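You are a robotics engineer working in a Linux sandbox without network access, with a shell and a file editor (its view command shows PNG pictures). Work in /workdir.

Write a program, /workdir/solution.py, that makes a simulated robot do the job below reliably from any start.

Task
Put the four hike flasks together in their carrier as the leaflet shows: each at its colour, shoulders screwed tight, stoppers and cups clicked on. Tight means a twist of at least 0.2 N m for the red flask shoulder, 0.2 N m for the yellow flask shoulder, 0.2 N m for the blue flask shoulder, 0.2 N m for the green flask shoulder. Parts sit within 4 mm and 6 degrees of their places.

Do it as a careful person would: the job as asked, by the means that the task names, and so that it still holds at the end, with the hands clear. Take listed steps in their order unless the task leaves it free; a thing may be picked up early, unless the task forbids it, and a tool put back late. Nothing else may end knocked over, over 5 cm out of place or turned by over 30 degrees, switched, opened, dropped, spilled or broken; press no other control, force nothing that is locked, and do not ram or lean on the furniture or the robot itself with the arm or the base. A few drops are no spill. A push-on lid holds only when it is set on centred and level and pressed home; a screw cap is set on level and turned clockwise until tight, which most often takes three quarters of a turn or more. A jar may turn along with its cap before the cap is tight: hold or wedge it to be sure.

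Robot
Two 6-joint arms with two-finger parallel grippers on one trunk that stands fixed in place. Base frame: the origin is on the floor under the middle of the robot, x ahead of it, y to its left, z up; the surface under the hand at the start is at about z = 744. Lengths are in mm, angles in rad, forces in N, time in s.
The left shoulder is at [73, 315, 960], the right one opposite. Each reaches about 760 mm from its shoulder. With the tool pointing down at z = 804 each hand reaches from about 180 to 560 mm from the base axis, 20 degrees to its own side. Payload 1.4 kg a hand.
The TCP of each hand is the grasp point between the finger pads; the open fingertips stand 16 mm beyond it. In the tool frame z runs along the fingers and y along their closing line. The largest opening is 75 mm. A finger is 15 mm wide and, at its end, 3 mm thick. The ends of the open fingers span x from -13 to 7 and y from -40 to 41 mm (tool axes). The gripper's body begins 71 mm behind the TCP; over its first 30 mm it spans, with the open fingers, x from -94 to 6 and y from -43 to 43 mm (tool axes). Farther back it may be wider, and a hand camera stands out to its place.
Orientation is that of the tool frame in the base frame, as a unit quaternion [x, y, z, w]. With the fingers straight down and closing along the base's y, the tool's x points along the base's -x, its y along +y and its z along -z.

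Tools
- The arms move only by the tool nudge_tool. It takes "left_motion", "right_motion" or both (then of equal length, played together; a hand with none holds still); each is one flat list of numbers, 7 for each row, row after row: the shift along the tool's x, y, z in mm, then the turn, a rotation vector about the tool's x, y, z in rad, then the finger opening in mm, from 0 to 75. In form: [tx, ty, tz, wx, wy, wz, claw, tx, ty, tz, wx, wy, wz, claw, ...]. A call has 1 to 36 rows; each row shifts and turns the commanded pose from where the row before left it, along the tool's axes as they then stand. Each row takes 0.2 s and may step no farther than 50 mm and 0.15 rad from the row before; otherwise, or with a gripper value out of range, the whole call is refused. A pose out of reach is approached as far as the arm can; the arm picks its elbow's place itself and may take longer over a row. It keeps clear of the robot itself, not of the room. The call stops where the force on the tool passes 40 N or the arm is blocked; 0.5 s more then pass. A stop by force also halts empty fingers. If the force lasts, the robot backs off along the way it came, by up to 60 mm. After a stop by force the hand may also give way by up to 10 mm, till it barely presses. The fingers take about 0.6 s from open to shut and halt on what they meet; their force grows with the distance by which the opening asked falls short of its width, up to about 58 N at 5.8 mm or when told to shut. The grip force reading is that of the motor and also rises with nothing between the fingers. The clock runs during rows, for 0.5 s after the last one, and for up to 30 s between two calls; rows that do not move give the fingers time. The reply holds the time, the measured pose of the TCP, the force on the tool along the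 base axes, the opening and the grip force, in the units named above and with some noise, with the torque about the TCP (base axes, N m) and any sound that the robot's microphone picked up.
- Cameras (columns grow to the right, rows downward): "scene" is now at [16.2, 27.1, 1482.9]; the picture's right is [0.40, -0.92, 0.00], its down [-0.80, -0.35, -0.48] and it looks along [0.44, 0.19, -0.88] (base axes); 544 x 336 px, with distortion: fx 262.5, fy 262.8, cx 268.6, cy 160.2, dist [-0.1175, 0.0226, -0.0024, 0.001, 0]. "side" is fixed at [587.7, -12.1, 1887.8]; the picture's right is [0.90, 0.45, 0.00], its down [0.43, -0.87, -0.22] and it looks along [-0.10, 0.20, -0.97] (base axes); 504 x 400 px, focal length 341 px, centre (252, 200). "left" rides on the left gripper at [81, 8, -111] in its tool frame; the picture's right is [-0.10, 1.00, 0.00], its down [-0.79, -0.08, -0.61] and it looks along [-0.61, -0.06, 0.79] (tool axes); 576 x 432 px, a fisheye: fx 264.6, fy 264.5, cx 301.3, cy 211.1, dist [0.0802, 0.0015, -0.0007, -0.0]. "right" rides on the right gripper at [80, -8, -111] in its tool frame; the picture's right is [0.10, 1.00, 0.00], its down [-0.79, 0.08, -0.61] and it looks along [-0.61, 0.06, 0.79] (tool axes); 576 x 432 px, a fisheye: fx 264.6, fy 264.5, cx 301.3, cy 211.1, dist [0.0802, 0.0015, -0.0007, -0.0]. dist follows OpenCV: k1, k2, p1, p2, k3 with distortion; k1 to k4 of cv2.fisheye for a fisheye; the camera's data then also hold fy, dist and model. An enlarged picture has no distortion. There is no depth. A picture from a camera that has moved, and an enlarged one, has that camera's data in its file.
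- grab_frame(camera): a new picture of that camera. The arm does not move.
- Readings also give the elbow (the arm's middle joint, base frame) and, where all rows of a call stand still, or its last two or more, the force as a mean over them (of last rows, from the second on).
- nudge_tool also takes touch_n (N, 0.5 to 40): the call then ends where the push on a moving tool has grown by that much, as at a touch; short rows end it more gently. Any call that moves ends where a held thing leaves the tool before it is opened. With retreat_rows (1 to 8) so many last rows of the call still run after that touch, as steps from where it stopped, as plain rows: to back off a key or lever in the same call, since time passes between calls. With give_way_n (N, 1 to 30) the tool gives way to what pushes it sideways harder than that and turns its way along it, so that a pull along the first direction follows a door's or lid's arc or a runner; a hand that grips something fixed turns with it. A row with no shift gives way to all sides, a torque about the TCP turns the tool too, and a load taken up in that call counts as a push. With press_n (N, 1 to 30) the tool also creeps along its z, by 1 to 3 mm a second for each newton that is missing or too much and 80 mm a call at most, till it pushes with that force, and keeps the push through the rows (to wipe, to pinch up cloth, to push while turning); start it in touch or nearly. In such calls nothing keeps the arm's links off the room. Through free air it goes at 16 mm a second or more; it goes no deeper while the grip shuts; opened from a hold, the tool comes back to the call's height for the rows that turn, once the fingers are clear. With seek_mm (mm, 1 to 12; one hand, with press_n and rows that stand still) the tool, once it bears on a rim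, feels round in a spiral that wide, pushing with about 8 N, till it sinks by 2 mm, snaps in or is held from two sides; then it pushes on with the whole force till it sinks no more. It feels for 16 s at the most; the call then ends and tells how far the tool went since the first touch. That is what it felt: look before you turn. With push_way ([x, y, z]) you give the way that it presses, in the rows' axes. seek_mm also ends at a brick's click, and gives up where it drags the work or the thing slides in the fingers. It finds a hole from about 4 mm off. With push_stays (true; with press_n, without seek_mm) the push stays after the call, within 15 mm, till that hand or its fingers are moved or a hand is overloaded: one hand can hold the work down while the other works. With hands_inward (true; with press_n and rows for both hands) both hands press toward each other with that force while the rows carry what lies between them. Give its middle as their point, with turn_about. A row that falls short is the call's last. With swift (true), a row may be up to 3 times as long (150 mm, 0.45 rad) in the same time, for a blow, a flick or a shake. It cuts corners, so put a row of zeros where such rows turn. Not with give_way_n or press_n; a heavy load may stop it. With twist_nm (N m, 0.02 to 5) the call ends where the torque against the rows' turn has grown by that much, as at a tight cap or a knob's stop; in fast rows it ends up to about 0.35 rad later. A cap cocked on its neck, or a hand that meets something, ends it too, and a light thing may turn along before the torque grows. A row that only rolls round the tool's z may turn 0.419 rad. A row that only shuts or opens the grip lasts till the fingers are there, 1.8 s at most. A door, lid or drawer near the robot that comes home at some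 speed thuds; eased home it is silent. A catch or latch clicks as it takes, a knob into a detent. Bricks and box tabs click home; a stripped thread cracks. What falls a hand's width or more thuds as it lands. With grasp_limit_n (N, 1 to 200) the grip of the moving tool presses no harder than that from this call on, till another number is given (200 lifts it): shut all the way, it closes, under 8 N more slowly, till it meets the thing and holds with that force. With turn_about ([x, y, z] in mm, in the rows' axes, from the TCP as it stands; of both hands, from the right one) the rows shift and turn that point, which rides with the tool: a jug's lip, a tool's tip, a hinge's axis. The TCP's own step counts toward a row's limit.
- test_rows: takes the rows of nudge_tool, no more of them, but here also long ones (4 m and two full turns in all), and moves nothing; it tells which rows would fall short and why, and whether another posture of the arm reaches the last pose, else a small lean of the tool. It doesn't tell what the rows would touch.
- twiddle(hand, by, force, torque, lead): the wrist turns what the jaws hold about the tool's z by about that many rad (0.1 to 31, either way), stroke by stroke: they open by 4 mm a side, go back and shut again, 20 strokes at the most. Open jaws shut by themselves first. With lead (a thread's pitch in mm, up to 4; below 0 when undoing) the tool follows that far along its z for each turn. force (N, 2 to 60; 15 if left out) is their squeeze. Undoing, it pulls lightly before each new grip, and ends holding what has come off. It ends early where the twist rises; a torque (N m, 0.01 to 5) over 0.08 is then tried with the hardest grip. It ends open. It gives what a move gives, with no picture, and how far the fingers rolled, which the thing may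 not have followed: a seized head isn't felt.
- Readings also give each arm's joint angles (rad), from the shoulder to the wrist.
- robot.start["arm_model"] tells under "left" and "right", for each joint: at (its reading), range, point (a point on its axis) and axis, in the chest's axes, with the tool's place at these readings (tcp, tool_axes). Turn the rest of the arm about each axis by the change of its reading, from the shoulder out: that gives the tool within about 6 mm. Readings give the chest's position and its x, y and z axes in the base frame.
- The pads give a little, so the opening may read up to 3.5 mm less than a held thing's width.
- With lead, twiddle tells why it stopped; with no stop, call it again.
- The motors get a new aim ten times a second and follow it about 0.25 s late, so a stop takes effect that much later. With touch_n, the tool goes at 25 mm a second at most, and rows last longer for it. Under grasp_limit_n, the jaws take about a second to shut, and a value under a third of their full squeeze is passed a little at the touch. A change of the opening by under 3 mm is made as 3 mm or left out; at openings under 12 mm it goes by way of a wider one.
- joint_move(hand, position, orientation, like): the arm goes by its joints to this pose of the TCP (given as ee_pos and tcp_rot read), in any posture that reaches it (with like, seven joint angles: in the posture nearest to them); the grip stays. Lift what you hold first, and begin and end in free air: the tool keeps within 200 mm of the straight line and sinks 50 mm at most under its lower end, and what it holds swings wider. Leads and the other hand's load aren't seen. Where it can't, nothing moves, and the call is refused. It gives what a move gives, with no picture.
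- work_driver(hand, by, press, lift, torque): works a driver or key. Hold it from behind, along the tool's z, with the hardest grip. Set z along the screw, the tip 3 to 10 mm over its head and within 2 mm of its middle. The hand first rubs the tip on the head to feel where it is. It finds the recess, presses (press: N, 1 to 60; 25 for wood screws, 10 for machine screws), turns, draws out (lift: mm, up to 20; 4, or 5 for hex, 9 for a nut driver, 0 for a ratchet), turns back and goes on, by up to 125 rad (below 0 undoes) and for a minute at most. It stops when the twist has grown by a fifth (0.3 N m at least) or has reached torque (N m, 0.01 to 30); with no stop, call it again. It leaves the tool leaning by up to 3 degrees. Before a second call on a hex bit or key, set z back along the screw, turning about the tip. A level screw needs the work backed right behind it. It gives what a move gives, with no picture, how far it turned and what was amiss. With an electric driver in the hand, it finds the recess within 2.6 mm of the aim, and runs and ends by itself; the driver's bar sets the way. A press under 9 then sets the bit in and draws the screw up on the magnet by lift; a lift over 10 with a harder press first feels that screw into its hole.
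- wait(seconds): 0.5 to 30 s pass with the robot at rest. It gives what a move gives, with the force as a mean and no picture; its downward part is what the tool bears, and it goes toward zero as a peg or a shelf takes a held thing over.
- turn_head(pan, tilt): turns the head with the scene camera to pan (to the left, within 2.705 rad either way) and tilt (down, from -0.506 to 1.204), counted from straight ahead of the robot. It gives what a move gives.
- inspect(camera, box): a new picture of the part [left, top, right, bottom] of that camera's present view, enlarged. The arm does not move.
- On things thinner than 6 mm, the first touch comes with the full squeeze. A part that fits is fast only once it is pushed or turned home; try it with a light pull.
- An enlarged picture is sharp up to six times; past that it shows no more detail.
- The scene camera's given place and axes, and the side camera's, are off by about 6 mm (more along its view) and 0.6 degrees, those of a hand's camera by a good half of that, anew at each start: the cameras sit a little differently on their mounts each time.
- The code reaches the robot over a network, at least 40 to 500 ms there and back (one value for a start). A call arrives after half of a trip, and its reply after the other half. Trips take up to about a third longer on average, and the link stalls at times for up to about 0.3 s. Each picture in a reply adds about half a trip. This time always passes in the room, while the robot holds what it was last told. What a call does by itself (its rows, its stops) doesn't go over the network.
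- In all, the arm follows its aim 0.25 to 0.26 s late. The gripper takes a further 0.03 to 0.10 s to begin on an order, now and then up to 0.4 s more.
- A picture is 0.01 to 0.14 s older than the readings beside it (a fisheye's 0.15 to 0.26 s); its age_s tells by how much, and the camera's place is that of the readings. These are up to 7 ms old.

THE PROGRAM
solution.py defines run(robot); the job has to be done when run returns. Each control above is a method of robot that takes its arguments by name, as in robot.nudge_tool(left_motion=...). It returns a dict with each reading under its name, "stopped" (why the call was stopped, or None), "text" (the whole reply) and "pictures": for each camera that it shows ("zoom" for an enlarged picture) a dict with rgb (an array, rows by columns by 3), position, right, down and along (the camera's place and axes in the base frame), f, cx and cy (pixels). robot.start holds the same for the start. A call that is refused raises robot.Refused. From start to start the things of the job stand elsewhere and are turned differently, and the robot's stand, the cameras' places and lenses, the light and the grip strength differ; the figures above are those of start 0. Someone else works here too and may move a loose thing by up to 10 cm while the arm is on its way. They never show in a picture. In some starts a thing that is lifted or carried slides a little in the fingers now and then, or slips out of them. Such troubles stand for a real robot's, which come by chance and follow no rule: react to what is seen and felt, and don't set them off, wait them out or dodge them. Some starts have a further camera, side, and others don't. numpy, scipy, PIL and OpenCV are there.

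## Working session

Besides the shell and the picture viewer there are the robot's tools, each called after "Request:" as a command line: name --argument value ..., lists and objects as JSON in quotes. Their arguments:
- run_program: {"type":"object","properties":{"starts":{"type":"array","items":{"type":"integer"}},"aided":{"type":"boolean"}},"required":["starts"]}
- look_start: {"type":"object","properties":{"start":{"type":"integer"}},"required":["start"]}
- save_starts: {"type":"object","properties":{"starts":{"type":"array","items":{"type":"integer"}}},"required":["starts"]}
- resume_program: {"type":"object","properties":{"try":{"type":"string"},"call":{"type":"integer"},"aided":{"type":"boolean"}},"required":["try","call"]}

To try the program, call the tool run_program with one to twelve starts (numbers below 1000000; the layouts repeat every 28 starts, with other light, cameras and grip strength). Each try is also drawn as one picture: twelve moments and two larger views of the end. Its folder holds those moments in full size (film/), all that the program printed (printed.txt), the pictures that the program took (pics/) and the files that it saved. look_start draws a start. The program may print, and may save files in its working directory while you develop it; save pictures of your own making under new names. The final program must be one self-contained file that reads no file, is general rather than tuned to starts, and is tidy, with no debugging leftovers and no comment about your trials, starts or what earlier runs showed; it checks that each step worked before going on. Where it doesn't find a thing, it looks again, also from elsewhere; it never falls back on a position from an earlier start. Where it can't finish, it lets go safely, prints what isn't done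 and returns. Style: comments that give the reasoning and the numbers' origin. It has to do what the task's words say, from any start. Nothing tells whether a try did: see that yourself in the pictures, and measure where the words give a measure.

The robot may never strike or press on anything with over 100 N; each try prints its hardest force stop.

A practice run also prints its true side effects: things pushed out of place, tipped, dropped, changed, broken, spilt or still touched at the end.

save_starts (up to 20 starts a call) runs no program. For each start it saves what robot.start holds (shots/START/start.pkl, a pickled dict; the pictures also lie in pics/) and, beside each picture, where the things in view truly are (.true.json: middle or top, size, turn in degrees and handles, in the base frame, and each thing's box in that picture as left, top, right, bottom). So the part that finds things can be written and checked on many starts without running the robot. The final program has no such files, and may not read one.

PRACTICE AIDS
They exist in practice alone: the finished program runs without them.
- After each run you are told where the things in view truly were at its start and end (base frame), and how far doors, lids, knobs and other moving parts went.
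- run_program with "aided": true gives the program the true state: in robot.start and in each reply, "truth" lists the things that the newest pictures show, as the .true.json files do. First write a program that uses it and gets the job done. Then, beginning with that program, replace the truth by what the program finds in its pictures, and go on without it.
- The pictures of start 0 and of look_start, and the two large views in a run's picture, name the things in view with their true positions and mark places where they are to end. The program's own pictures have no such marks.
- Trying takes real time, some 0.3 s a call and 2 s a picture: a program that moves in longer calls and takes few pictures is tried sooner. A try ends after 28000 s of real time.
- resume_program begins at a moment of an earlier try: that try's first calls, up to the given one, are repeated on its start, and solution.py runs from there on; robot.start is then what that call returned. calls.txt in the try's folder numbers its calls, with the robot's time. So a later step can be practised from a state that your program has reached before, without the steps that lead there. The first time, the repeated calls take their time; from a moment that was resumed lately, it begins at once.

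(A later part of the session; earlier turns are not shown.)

Request:
run_program --starts '[7,1,2,4,8,13]' --aided true

```text
start 7: the program ran to its end; ended at 383 s after 163 calls; force stops 0; side effects: none; picture: runs/024_start7/film.png
truly, at the start (base frame, mm): flask carrier middle [493.0, 217.0, 755.0], turned -73.0 degrees; red flask case middle [485.0, 675.0, 797.0], turned -114.0 degrees; flask liner middle [521.0, -142.0, 808.0], turned -121.0 degrees; yellow flask case middle [636.0, 503.0, 797.0], turned -18.0 degrees; flask liner middle [516.0, -8.0, 808.0], turned 175.0 degrees; blue flask case middle [231.0, 630.0, 797.0], turned 52.0 degrees; flask liner middle [612.0, -124.0, 808.0], turned 137.0 degrees; green flask case middle [337.0, 476.0, 797.0], turned -37.0 degrees; flask liner middle [422.0, -253.0, 808.0], turned -71.0 degrees; red flask shoulder middle [226.0, 446.0, 755.0], turned -164.0 degrees; flask stopper middle [321.0, 270.0, 750.0], turned -93.0 degrees; red flask cup middle [425.0, -171.0, 758.0], turned 1.0 degrees; yellow flask shoulder middle [336.0, 360.0, 755.0], turned 175.0 degrees; flask stopper middle [346.0, 197.0, 750.0], turned -102.0 degrees; yellow flask cup middle [233.0, 7.0, 758.0], turned -146.0 degrees; blue flask shoulder middle [189.0, 532.0, 755.0], turned -77.0 degrees
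truly, at the end (base frame, mm): flask carrier middle [493.0, 217.0, 755.0], turned -73.0 degrees; red flask case middle [466.0, 334.0, 804.0], turned -148.0 degrees; flask liner middle [521.0, -142.0, 808.0], turned -121.0 degrees; yellow flask case middle [636.0, 503.0, 797.0], turned -18.0 degrees; flask liner middle [516.0, -8.0, 808.0], turned 175.0 degrees; blue flask case middle [513.0, 182.0, 804.0], turned -28.0 degrees; flask liner middle [612.0, -124.0, 808.0], turned 137.0 degrees; green flask case middle [538.0, 106.0, 804.0], turned -124.0 degrees; flask liner middle [422.0, -253.0, 808.0], turned -71.0 degrees; red flask shoulder middle [226.0, 446.0, 755.0], turned -164.0 degrees; flask stopper middle [321.0, 270.0, 750.0], turned -93.0 degrees; red flask cup middle [425.0, -171.0, 758.0], turned 1.0 degrees; yellow flask shoulder middle [336.0, 360.0, 755.0], turned 175.0 degrees; flask stopper middle [346.0, 197.0, 750.0], turned -102.0 degrees; yellow flask cup middle [233.0, 7.0, 758.0], turned -146.0 degrees; blue flask shoulder middle [189.0, 532.0, 755.0], turned -77.0 degrees
too many mishaps
[1, 0, 1, 0] mishaps 4 real 417

start 1: the program ran to its end; ended at 673 s after 247 calls; force stops 0; side effects: none; picture: runs/024_start1/film.png
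truly, at the start (base frame, mm): flask carrier middle [565.0, 193.0, 752.0], turned -86.0 degrees; red flask case middle [468.0, 427.0, 794.0], turned -49.0 degrees; flask liner middle [649.0, -17.0, 805.0], turned -17.0 degrees; yellow flask case middle [592.0, 478.0, 794.0], turned -169.0 degrees; flask liner middle [512.0, -311.0, 805.0], turned -67.0 degrees; blue flask case middle [442.0, 631.0, 794.0], turned 83.0 degrees; flask liner middle [679.0, -133.0, 805.0], turned -70.0 degrees; green flask case middle [672.0, 293.0, 794.0], turned 161.0 degrees; flask liner middle [540.0, -53.0, 805.0], turned -32.0 degrees; red flask shoulder middle [319.0, 510.0, 752.0], turned -36.0 degrees; flask stopper middle [559.0, 399.0, 747.0], turned 124.0 degrees; red flask cup middle [552.0, -221.0, 755.0], turned -83.0 degrees; yellow flask shoulder middle [391.0, 196.0, 752.0], turned 16.0 degrees; flask stopper middle [469.0, 248.0, 747.0], turned -86.0 degrees; yellow flask cup middle [433.0, -103.0, 755.0], turned 42.0 degrees; blue flask shoulder middle [426.0, 517.0, 752.0], turned -166.0 degrees
truly, at the end (base frame, mm): flask carrier middle [565.0, 193.0, 752.0], turned -86.0 degrees; red flask case middle [567.0, 313.0, 801.0], turned -64.0 degrees; flask liner middle [649.0, -17.0, 805.0], turned -17.0 degrees; yellow flask case middle [572.0, 234.0, 801.0], turned 130.0 degrees; flask liner middle [512.0, -311.0, 805.0], turned -67.0 degrees; blue flask case middle [577.0, 154.0, 801.0], turned 19.0 degrees; flask liner middle [679.0, -133.0, 805.0], turned -70.0 degrees; green flask case middle [583.0, 75.0, 801.0], turned 91.0 degrees; flask liner middle [582.0, 75.0, 817.0], turned -16.0 degrees; red flask shoulder middle [319.0, 510.0, 752.0], turned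 -36.0 degrees; flask stopper middle [559.0, 399.0, 747.0], turned 124.0 degrees; red flask cup middle [552.0, -221.0, 755.0], turned -83.0 degrees; yellow flask shoulder middle [391.0, 196.0, 752.0], turned 16.0 degrees; flask stopper middle [469.0, 248.0, 747.0], turned -86.0 degrees; yellow flask cup middle [433.0, -103.0, 755.0], turned 42.0 degrees; blue flask shoulder middle [426.0, 517.0, 752.0], turned -166.0 degrees
too many mishaps
[1, 1, 1, 1] mishaps 4 real 674

start 2: the program ran to its end; ended at 805 s after 300 calls; force stops 0; side effects: flask liner0 is still touched; picture: runs/024_start2/film.png
truly, at the start (base frame, mm): flask carrier middle [557.0, 217.0, 767.0], turned -95.0 degrees; red flask case middle [529.0, 473.0, 809.0], turned -173.0 degrees; flask liner middle [434.0, -285.0, 820.0], turned 62.0 degrees; yellow flask case middle [689.0, 380.0, 809.0], turned -173.0 degrees; flask liner middle [675.0, -194.0, 820.0], turned -131.0 degrees; blue flask case middle [722.0, 535.0, 809.0], turned -7.0 degrees; flask liner middle [678.0, -102.0, 820.0], turned -148.0 degrees; green flask case middle [509.0, 587.0, 809.0], turned -143.0 degrees; flask liner middle [680.0, 57.0, 820.0], turned -153.0 degrees; red flask shoulder middle [383.0, 551.0, 767.0], turned -107.0 degrees; flask stopper middle [462.0, 351.0, 762.0], turned -102.0 degrees; red flask cup middle [328.0, -98.0, 770.0], turned 106.0 degrees; yellow flask shoulder middle [360.0, 300.0, 767.0], turned 146.0 degrees; flask stopper middle [448.0, 298.0, 762.0], turned -74.0 degrees; yellow flask cup middle [456.0, -39.0, 770.0], turned -129.0 degrees; blue flask shoulder middle [528.0, 726.0, 767.0], turned 138.0 degrees
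truly, at the end (base frame, mm): flask carrier middle [557.0, 217.0, 767.0], turned -95.0 degrees; red flask case middle [578.0, 335.0, 816.0], turned 170.0 degrees; flask liner middle [546.0, 99.0, 977.0], turned 66.0 degrees; yellow flask case middle [570.0, 255.0, 816.0], turned -134.0 degrees; flask liner middle [522.0, -150.0, 820.0], turned -121.0 degrees; blue flask case middle [563.0, 178.0, 816.0], turned -89.0 degrees; flask liner middle [678.0, -102.0, 820.0], turned -148.0 degrees; green flask case middle [556.0, 97.0, 816.0], turned 169.0 degrees; flask liner middle [680.0, 57.0, 820.0], turned -153.0 degrees; red flask shoulder middle [383.0, 551.0, 767.0], turned -107.0 degrees; flask stopper middle [462.0, 351.0, 762.0], turned -102.0 degrees; red flask cup middle [328.0, -98.0, 770.0], turned 106.0 degrees; yellow flask shoulder middle [360.0, 300.0, 767.0], turned 146.0 degrees; flask stopper middle [448.0, 298.0, 762.0], turned -74.0 degrees; yellow flask cup middle [456.0, -39.0, 770.0], turned -129.0 degrees; blue flask shoulder middle [528.0, 726.0, 767.0], turned 138.0 degrees
too many mishaps
[1, 1, 1, 1] mishaps 4 real 841

start 4: the program ran to its end; ended at 814 s after 335 calls; force stops 0; side effects: flask liner0 is still touched; picture: runs/024_start4/film.png
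truly, at the start (base frame, mm): flask carrier middle [538.0, 193.0, 765.0], turned -95.0 degrees; red flask case middle [391.0, 705.0, 807.0], turned 124.0 degrees; flask liner middle [633.0, 28.0, 818.0], turned 144.0 degrees; yellow flask case middle [656.0, 300.0, 807.0], turned 67.0 degrees; flask liner middle [493.0, -166.0, 818.0], turned 94.0 degrees; blue flask case middle [628.0, 645.0, 807.0], turned -108.0 degrees; flask liner middle [636.0, 120.0, 818.0], turned 32.0 degrees; green flask case middle [563.0, 456.0, 807.0], turned -93.0 degrees; flask liner middle [395.0, -84.0, 818.0], turned 83.0 degrees; red flask shoulder middle [365.0, 477.0, 765.0], turned -72.0 degrees; flask stopper middle [440.0, 288.0, 760.0], turned -71.0 degrees; red flask cup middle [321.0, -175.0, 768.0], turned -92.0 degrees; yellow flask shoulder middle [337.0, 241.0, 765.0], turned -77.0 degrees; flask stopper middle [449.0, 221.0, 760.0], turned 24.0 degrees; yellow flask cup middle [301.0, -82.0, 768.0], turned -65.0 degrees; blue flask shoulder middle [517.0, 599.0, 765.0], turned -112.0 degrees
truly, at the end (base frame, mm): flask carrier middle [538.0, 193.0, 765.0], turned -95.0 degrees; red flask case middle [560.0, 311.0, 815.0], turned 74.0 degrees; flask liner middle [560.0, 312.0, 976.0], turned 134.0 degrees; yellow flask case middle [550.0, 232.0, 814.0], turned 93.0 degrees; flask liner middle [561.0, 310.0, 830.0], turned 158.0 degrees; blue flask case middle [545.0, 153.0, 814.0], turned 163.0 degrees; flask liner middle [544.0, 154.0, 830.0], turned 14.0 degrees; green flask case middle [536.0, 73.0, 814.0], turned -129.0 degrees; flask liner middle [536.0, 74.0, 830.0], turned 111.0 degrees; red flask shoulder middle [365.0, 477.0, 765.0], turned -72.0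 degrees; flask stopper middle [440.0, 288.0, 760.0], turned -71.0 degrees; red flask cup middle [321.0, -175.0, 768.0], turned -92.0 degrees; yellow flask shoulder middle [337.0, 241.0, 765.0], turned -77.0 degrees; flask stopper middle [449.0, 221.0, 760.0], turned 24.0 degrees; yellow flask cup middle [301.0, -82.0, 768.0], turned -65.0 degrees; blue flask shoulder middle [517.0, 599.0, 765.0], turned -112.0 degrees
too many mishaps
[1, 1, 2, 2] mishaps 4 real 947

start 8: the program ran to its end; ended at 706 s after 274 calls; force stops 0; side effects: flask liner1 is still touched; picture: runs/024_start8/film.png
truly, at the start (base frame, mm): flask carrier middle [501.0, 144.0, 766.0], turned -94.0 degrees; red flask case middle [562.0, 397.0, 809.0], turned -58.0 degrees; flask liner middle [625.0, -232.0, 819.0], turned 104.0 degrees; yellow flask case middle [518.0, 546.0, 809.0], turned -94.0 degrees; flask liner middle [546.0, -152.0, 819.0], turned -131.0 degrees; blue flask case middle [678.0, 410.0, 809.0], turned -76.0 degrees; flask liner middle [614.0, 17.0, 819.0], turned 12.0 degrees; green flask case middle [622.0, 238.0, 809.0], turned 134.0 degrees; flask liner middle [510.0, -293.0, 819.0], turned 37.0 degrees; red flask shoulder middle [339.0, 423.0, 766.0], turned 148.0 degrees; flask stopper middle [411.0, 280.0, 761.0], turned -109.0 degrees; red flask cup middle [369.0, -252.0, 770.0], turned -55.0 degrees; yellow flask shoulder middle [298.0, 198.0, 766.0], turned -112.0 degrees; flask stopper middle [397.0, 214.0, 761.0], turned -81.0 degrees; yellow flask cup middle [436.0, -123.0, 770.0], turned 75.0 degrees; blue flask shoulder middle [359.0, 618.0, 766.0], turned -50.0 degrees
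truly, at the end (base frame, mm): flask carrier middle [502.0, 145.0, 766.0], turned -94.0 degrees; red flask case middle [520.0, 263.0, 816.0], turned -75.0 degrees; flask liner middle [625.0, -232.0, 819.0], turned 104.0 degrees; yellow flask case middle [514.0, 183.0, 816.0], turned -80.0 degrees; flask liner middle [504.0, 29.0, 978.0], turned -109.0 degrees; blue flask case middle [508.0, 105.0, 816.0], turned -157.0 degrees; flask liner middle [614.0, 17.0, 819.0], turned 12.0 degrees; green flask case middle [505.0, 25.0, 816.0], turned 96.0 degrees; flask liner middle [506.0, 26.0, 832.0], turned 82.0 degrees; red flask shoulder middle [339.0, 423.0, 766.0], turned 148.0 degrees; flask stopper middle [411.0, 280.0, 761.0], turned -109.0 degrees; red flask cup middle [369.0, -252.0, 770.0], turned -55.0 degrees; yellow flask shoulder middle [298.0, 198.0, 766.0], turned -112.0 degrees; flask stopper middle [397.0, 214.0, 761.0], turned -81.0 degrees; yellow flask cup middle [436.0, -123.0, 770.0], turned 75.0 degrees; blue flask shoulder middle [359.0, 618.0, 766.0], turned -50.0 degrees
too many mishaps
[1, 1, 1, 1] mishaps 4 real 768

start 13: the program ran to its end; ended at 745 s after 306 calls; force stops 0; side effects: none; picture: runs/024_start13/film.png
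truly, at the start (base frame, mm): flask carrier middle [559.0, 249.0, 755.0], turned 100.0 degrees; red flask case middle [481.0, 648.0, 798.0], turned 83.0 degrees; flask liner middle [590.0, -17.0, 808.0], turned -83.0 degrees; yellow flask case middle [432.0, 508.0, 798.0], turned -86.0 degrees; flask liner middle [523.0, 8.0, 808.0], turned -170.0 degrees; blue flask case middle [654.0, 709.0, 798.0], turned 53.0 degrees; flask liner middle [575.0, -240.0, 808.0], turned 28.0 degrees; green flask case middle [374.0, 714.0, 798.0], turned 161.0 degrees; flask liner middle [579.0, -145.0, 808.0], turned 167.0 degrees; red flask shoulder middle [328.0, 520.0, 755.0], turned -54.0 degrees; flask stopper middle [381.0, 386.0, 750.0], turned -125.0 degrees; red flask cup middle [489.0, -148.0, 759.0], turned 86.0 degrees; yellow flask shoulder middle [306.0, 319.0, 755.0], turned 77.0 degrees; flask stopper middle [394.0, 277.0, 750.0], turned -155.0 degrees; yellow flask cup middle [398.0, -45.0, 759.0], turned 125.0 degrees; blue flask shoulder middle [306.0, 620.0, 755.0], turned -99.0 degrees
truly, at the end (base frame, mm): flask carrier middle [559.0, 249.0, 755.0], turned 100.0 degrees; red flask case middle [569.0, 129.0, 805.0], turned -2.0 degrees; flask liner middle [556.0, 206.0, 820.0], turned -68.0 degrees; yellow flask case middle [556.0, 207.0, 805.0], turned -125.0 degrees; flask liner middle [568.0, 130.0, 820.0], turned -168.0 degrees; blue flask case middle [542.0, 288.0, 805.0], turned -25.0 degrees; flask liner middle [575.0, -240.0, 808.0], turned 28.0 degrees; green flask case middle [529.0, 366.0, 805.0], turned 125.0 degrees; flask liner middle [541.0, 288.0, 820.0], turned -162.0 degrees; red flask shoulder middle [328.0, 520.0, 755.0], turned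 -54.0 degrees; flask stopper middle [381.0, 386.0, 750.0], turned -125.0 degrees; red flask cup middle [489.0, -148.0, 759.0], turned 86.0 degrees; yellow flask shoulder middle [306.0, 319.0, 755.0], turned 77.0 degrees; flask stopper middle [394.0, 277.0, 750.0], turned -155.0 degrees; yellow flask cup middle [398.0, -45.0, 759.0], turned 125.0 degrees; blue flask shoulder middle [306.0, 620.0, 755.0], turned -99.0 degrees
too many mishaps
[2, 2, 1, 1] mishaps 4 real 775
```

```bash
cd /workdir; for d in runs/024_*; do echo $d; grep -E "Trying|TEXT|TRUE MOVE" $d/log.txt | cut -c1-170 | head -12; done
```

```text
runs/024_start1
181/509 Trying again, as the liner does not sit right.
199/551 Trying again, as the liner does not sit right.
214/584 Trying again, as the liner does not sit right.
247/673 Trying again, as the liner does not sit right.
runs/024_start13
232/583 Trying again, as the liner does not sit right.
250/621 Trying again, as the liner does not sit right.
266/652 Trying again, as the liner does not sit right.
306/745 Trying again, as the liner does not sit right.
runs/024_start2
149/401   TRUE MOVE (5, 'blue flask case') [397.0, 19.0, 811.0] -> [400.0, 17.0, 809.0] 0
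208/565 Trying again, as the liner does not sit right.
231/629 Trying again, as the right hand does not get to [ 544.   92. 1032.].
267/720 Trying again, as the right hand does not get to [ 545.   93. 1031.].
300/804 Trying again, as the left arm does not reach [ 560.   94. 1033.].
runs/024_start4
232/573 Trying again, as the liner does not sit right.
257/638 Trying again, as the left hand does not get to [ 547.  313. 1032.].
295/724 Trying again, as the left hand does not get to [ 548.  317. 1032.].
335/814 Trying again, as the left hand does not get to [ 550.  319. 1033.].
runs/024_start7
116/292 Trying again, as the green case does not sit right.
132/324 Trying again, as the green case does not sit right.
148/355 Trying again, as the green case does not sit right.
163/383 Trying again, as the green case does not sit right.
runs/024_start8
178/469 Trying again, as the liner does not sit right.
202/532 Trying again, as the right hand does not get to [ 495.   22. 1033.].
239/622 Trying again, as the right hand does not get to [ 492.   21. 1032.].
274/706 Trying again, as the right hand does not get to [ 493.   21. 1034.].
```

```bash
cd /workdir && wc -l src/*.py && cat src/h_job.py
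```

```text
  141 src/a_geometry.py
  194 src/b_shapes.py
  191 src/c_vision.py
  324 src/d_world.py
  182 src/e_arm.py
  238 src/f_plan.py
  145 src/g_sight.py
  324 src/h_job.py
 1739 total
# ---------------------------------------------------------------------------- the job

IN_HAND = np.array([1.0, 0.4, 1.0, 0.006, 0.012, 0.006])  # doubt of a part just taken (tool axes)
IN_FLASK = np.array([1.0, 1.0, 3.0, 0.02, 0.02, 0])       # and of one just left in its flask
TIGHT = 0.3      # N m: the 0.2 that are asked for, and three times the scatter of the reading
PITCH = 3.0      # mm that a shoulder sinks in a turn
SEATED = 2.5     # mm that a part may be off its seat: the 4 that are allowed, less the doubt


class Flask:
    """A well of the carrier, with the parts that are done in it."""

    def __init__(self, world, colour):
        self.carrier, self.colour, self.parts = world.carrier, colour, []

    def place(self, height):
        """An upright pose this far above the well's floor, in line with the topmost part."""
        floor = carry(self.carrier.pose(), WELLS[self.colour])
        if self.parts:
            floor[:2] = carry(self.parts[-1].pose(), self.parts[-1].shape.height * UP)[:2]
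        return frame(place=floor + height * UP)

    def miss(self, part):
        """How far the part's foot is beside its seat, and how far above it."""
        miss = part.pose()[:3, 3] - self.place(STEPS[part.kind].seat)[:3, 3]
        return np.linalg.norm(miss[:2]), miss[2]

    def has_in_mouth(self, part):
        step, (beside, above) = STEPS[part.kind], self.miss(part)
        return beside < 5 and above < step.rest - step.seat + 4 and part.pose()[2, 2] > 0.99


class Job:
    """The steps of the work, each with its check."""

    def __init__(self, robot):
        self.rig = Rig(robot)
        self.world, self.sight = self.rig.world, Sight(self.rig)
        self.flasks = [Flask(self.world, colour) for colour in COLOURS]
        self.table_edges = None

    def survey(self):
        self.sight.find_lost(fallen=False)
        if not self.world.carrier.parent:
            raise Mishap("the carrier is not to be seen")
        for arm in self.rig.arms:
            list(self.sight.tour(arm))
        # Between the things that stand on it, there is surely table.
        self.table_edges = ConvexHull([thing.pose()[:2, 3]
                                       for thing in self.world.known()]).equations

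    def free_spots(self, part):
        """A few points of the table with much room around them, where both arms work well."""
        spots = np.array(box(range(260, 560, 15), range(-250, 600, 15),
                             [self.world.table.pose()[2, 3]]))
        spots = spots[(spots[:, :2] @ self.table_edges[:, :2].T + self.table_edges[:, 2]).max(1) < 0]
        room = self.world.room(spots + 10 * UP, part) - part.shape.radius
        merit = np.minimum(room, 70) - 0.12 * np.linalg.norm(spots[:, :2] - (370, 30), axis=1)
        chosen = []
        for spot in spots[room > 15][np.argsort(-merit[room > 15])]:
            if all(np.linalg.norm(spot - other) > 60 for other in chosen):
                chosen.append(spot)
        return chosen[:8]

    def holds(self, arm, part):
        """The pads give by up to 3.5 mm; a part that has slid may be held at a narrower place."""
        return arm.opening == 0 and -9 < arm.hand.width - STEPS[part.kind].width < 3

    def take(self, move):
        """Grip the part where it is."""
        arm, part, leeway = move.arm, move.part, STEPS[move.part.kind].leeway
        arm.opening = opening_for(part)
        self.rig.travel(arm, backed_off(move.tool, part.shape, part.pose()))
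        self.sight.confirm(arm, part)
        tool = holding(part.pose(), move.grip, move.tool)
        arm.settle(backed_off(tool, part.shape, part.pose()), 3, 15)
        arm.line(shifted(tool, 3 * UP))
        arm.settle(tool, 2, leeway)
        self.sight.confirm(arm, part)
        tool = holding(part.pose(), move.grip, move.tool)
        if not arm.is_at(tool, 2.5, leeway + 0.5):
            arm.settle(tool, 2, leeway)
        self.close_on(arm, part)

    def close_on(self, arm, part):
        hand = arm.hand
        own = inverse(hand.pose()) @ part.pose()
        arm.fingers(0)
        if not self.holds(arm, part):
            raise Mishap(f"the fingers closed to {hand.width} mm on the {part}")
        # The pads centre the part between them, and turn it parallel to them.
        pinched = carry(own, STEPS[part.kind].grip * UP)
        turn = np.cross(own[:3, 2], unit(own[:3, 2] * (1, 0, 1)))
        own = twist(np.r_[0, -pinched[1], 0, turn], pinched) @ own
        part.attach(hand, hand.pose() @ own, IN_HAND, STEPS[part.kind].grip * UP)

    def measure_held(self, arm, part):
        """Look how the part sits in the fingers now, as it may have slid. Gives the grip."""
        picture, matches = self.sight.look(arm)
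        match = matches.get(part)
        if not self.holds(arm, part):
            raise Mishap(f"the {part} has left the fingers")
        if not (match and match.good):
            part.doubt(IN_HAND * (5, 1, 5, 2, 8, 2))
            match = self.world.match(picture, arm.hand.camera, part)
            if match.good:
                match.accept()
        return inverse(part.pose()) @ arm.hand.pose()

    def line_up(self, arm, part, place, like):
        """Bring the held part exactly to the place, which is a function as each look refines it."""
        for _ in range(4):
            grip = self.measure_held(arm, part)
            miss = part.pose()[:3, 3] - place()[:3, 3]
            if np.linalg.norm(miss[:2]) < 1.3 and abs(miss[2]) < 5:
                break
            tool = holding(place(), grip, like)
            if not arm.is_at(tool, 8, 8):
                arm.line(shifted(tool, 4 * UP))
            arm.settle(tool, 1.2, 4.5)
        return grip

    def carry_to(self, arm, part, flask, place, final):
        """Carry the held part to above the place. Gives the tool's pose for leaving it there."""
        grip, step = inverse(part.pose()) @ arm.hand.pose(), STEPS[part.kind]
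        cost, tool = Planner([arm], part, flask).leaving(
            arm, holding(np.eye(4), grip, np.eye(4)), place, final)
        if cost == np.inf:
            raise Mishap(f"the {part} sits awkwardly in the fingers")
        self.rig.travel(arm, shifted(tool, (ARRIVE + final * (step.mouth - step.seat)) * UP))
        part.doubt(IN_HAND * (1, 0, 1, 0, 1, 0))
        return tool

    def let_go(self, arm, part, parent, doubt):
        """Open the fingers, draw back and look where the part has stayed."""
        pose = part.pose()
        arm.relax()
        part.put(parent, pose, doubt)
        arm.fingers(opening_for(part))
        tool = arm.hand.pose()
        aside = (carry(pose, STEPS[part.kind].grip * UP) - tool[:3, 3]) @ tool[:3, 1]
        arm.line(backed_off(shifted(tool, aside * tool[:3, 1]), part.shape, pose))

    def set_down(self, arm, part, flask, place):
        tool = self.carry_to(arm, part, flask, place, False)
        grip = self.line_up(arm, part, lambda: shifted(place, HOVER * UP), tool)
        arm.shake(arm.joints_for(holding(shifted(place, -5 * UP), grip, tool)) + arm.sag, 6)
        self.let_go(arm, part, self.world.table, FIXED)
        part.put(self.world.table, place, 3 * LOOSE)
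        self.sight.confirm(arm, part)

    def insert(self, arm, part, flask):
        """Lower the held part into or onto the flask, till it rests there."""
        step = STEPS[part.kind]
        tool = self.carry_to(arm, part, flask, flask.place(step.seat), True)
        # The camera is least sure along its view, so further tries go nearer and farther first.
        ahead, aside = np.cross(tool[:3, 1], UP), tool[:3, 1]
        for offset in (0 * ahead, 3 * ahead, -3 * ahead, 2.5 * aside, -2.5 * aside):
            grip = self.line_up(arm, part,
                                lambda: shifted(flask.place(step.mouth + HOVER), offset), tool)

            def tool_at(height):
                return holding(flask.place(height), grip, tool)
            entered = step.mouth - 14
            arm.shake(arm.joints_for(shifted(tool_at(entered), offset)) + arm.sag, 10)
            if flask.miss(part)[1] + step.seat < step.mouth - 6:
                if entered - step.rest > 20:
                    arm.line(tool_at(step.rest + 10), 0.2)
                arm.shake(arm.joints_for(tool_at(step.rest - 3)) + arm.sag, 8)
                arm.push(4, 1.5)
                if flask.miss(part)[1] + step.seat < step.rest + 3:
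                    return
            arm.relax()
            arm.line(tool_at(step.mouth + HOVER))
        raise Mishap(f"the {part} does not go into the {flask.colour} flask")

    def click_on(self, arm, part):
        """Press ever harder till the part snaps home. Push fits take up to about 25 N."""
        for force in (12, 19, 25, 30, 34):
            if "snap" in self.rig.heard:
                return
            arm.push(force)
        if "snap" not in self.rig.heard:
            raise Mishap(f"the {part} did not click")

    def twist_on(self, arm, axis):
        """The torque with which the work resists a clockwise turn about this upright axis."""
        reply = self.rig.call("wait", seconds=0.6)
        lever = (arm.hand.pose()[:3, 3] - axis) / 1000
        return reply[arm.side + "_torque"][2] + np.cross(lever, reply[arm.side + "_wrist_force"])[2]

    def screw(self, arm, part, flask):
        """Turn the shoulder clockwise, stroke by stroke, till it is tight.

        A push wedges the case on the floor of its well. That holds about 0.028 N m for each
        newton, and then slips, so the thread cannot be overdone. The arm's own friction is
        in the torque reading, too: the free strokes, which all end alike, tell how much."""
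        step = STEPS["shoulder"]
        grip = grip_at(part, np.arccos(-arm.hand.pose()[2, 2]))
        room = Room(arm.hand, OPEN, flask.parts)
        _, first, last = best_stroke(room.costs(part.shape, flask.place(step.seat), grip, HOVER))
        heading, turned, force, free = bearing(arm.hand.pose()[:3, 1]) - np.pi / 2, 0.0, 9, []
        travel = (step.rest - step.seat) / PITCH * 2 * np.pi

        def arc(start, end):
            place = flask.place(step.seat + flask.miss(part)[1])
            return [place @ frame(about(2, at)) @ grip for at in np.linspace(start, end, 13)[1:]]

        while turned < 2 * travel:
            path = [arm.joints_for(pose) for pose in arc(heading, last)]
            arm.play([arm.hand.q + arm.lead(arm.hand.q, force)] * 3)
            arm.follow(path, 0.9, force)
            turned += heading - last
            torque = self.twist_on(arm, part.middle())
            rise = torque - np.median(free) if free else 0
            print('stroke', round(turned, 1), round(torque, 2), round(rise, 2), force, np.round(flask.miss(part), 1))
            if rise > TIGHT:
                return
            if rise > 0.12 or turned > 1.3 * travel:
                force = min(force + 5, 24)
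            else:
                free.append(torque)
            arm.relax()
            part.put(self.world.carrier, flask.place(step.seat + flask.miss(part)[1]), IN_FLASK / 3)
            arm.fingers(OPEN)
            back = arc(last, first)
            arm.follow([arm.joints_for(pose) for pose in back])
            self.sight.look(arm)
            arm.settle(arc(last, first)[-1], 2, step.leeway)
            self.close_on(arm, part)
            heading = first
        raise Mishap(f"the {part} does not get tight")

    def carry_out(self, move, flask):
        arm, part = move.arm, move.part
        in_mouth = move.final and flask.has_in_mouth(part)
        self.take(move)
        self.rig.heard = ""
        if not in_mouth:
            arm.line(shifted(arm.hand.pose(), ARRIVE * UP))
            if not move.final:
                return self.set_down(arm, part, flask, move.place)
            self.insert(arm, part, flask)
        try:
            if part.kind == "shoulder":
                self.screw(arm, part, flask)
            elif part.kind in ("stopper", "cup"):
                self.click_on(arm, part)
        finally:
            self.let_go(arm, part, self.world.carrier, IN_FLASK)
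        match = self.sight.look(arm)[1][part]
        print('end', np.round(flask.miss(part), 1), round(match.score, 2))
        if match.gone:
            part.parent = None
        if match.gone or np.abs(flask.miss(part)).max() > SEATED:
            raise Mishap(f"the {part} does not sit right")
        flask.parts.append(part)

    def recover(self, flask):
        """Get both hands empty and clear after a mishap."""
        for arm in self.rig.arms:
            for part in self.world.parts:
                if part.parent is arm.hand and not self.holds(arm, part):
                    part.parent = None
                elif part.parent is arm.hand:
                    planner = Planner([arm], part, flask)
                    grip = inverse(part.pose()) @ arm.hand.pose()
                    self.set_down(arm, part, flask, min(
                        [frame(place=spot) for spot in self.free_spots(part)],
                        key=lambda place: planner.leaving(arm, grip, place, False)[0]))
            if not arm.parked:
                arm.relax()
                arm.fingers(OPEN)
                arm.follow([arm.hand.q + (0, -0.12, 0, 0.12, 0, 0)], 0.3)

    def choose(self, kind, flasks):
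        """The easiest move with a part of this kind, and the flask that it is for."""
        done = [part for flask in self.flasks for part in flask.parts]
        pairs = [(part, flask) for part in self.world.known() for flask in flasks
                 if part.kind == kind and part not in done and part.colour in (flask.colour, "grey")]
        begun = [(part, flask) for part, flask in pairs if flask.has_in_mouth(part)]
        best = Move(np.inf, *[None] * 6), None
        for spots in (False, True):
            for part, flask in begun or pairs:
                if part.colour == "grey" and flask is not flasks[0] and not begun:
                    continue
                move = Planner(self.rig.arms, part, flask).next_move(
                    self.free_spots(part) if spots else [])
                best = min(best, (move, flask), key=lambda choice: choice[0].cost)
                if best[0].cost < 12 and spots:
                    break
            if best[0].cost < 9:
                break
        return best

    def do_step(self, kind):
        """Give each flask that is ready for it its part of this kind."""
        number, mishaps = list(STEPS).index(kind), 0
        while mishaps < 8:
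            # The far wells first, so that the arm need not reach over taller neighbours.
            flasks = sorted([flask for flask in self.flasks if len(flask.parts) == number],
                            key=lambda flask: -np.linalg.norm(flask.place(0)[:3, 3] - ARM_BASE["left"]))
            if not flasks:
                return
            try:
                if self.sight.lost():
                    self.sight.find_lost(fallen=True)
                move, flask = self.choose(kind, flasks)
                if move.cost > HOPELESS:
                    raise Mishap(f"no {kind} can be brought to its flask")
                self.carry_out(move, flask)
            except Mishap as mishap:
                print(f"Trying again, as {mishap}.")
                mishaps += 1
                self.recover(flasks[0])


def run(robot):
    job = Job(robot)
    job.survey()
    for kind in STEPS:
        job.do_step(kind)
    for arm in job.rig.arms:
        job.rig.park(arm)
```

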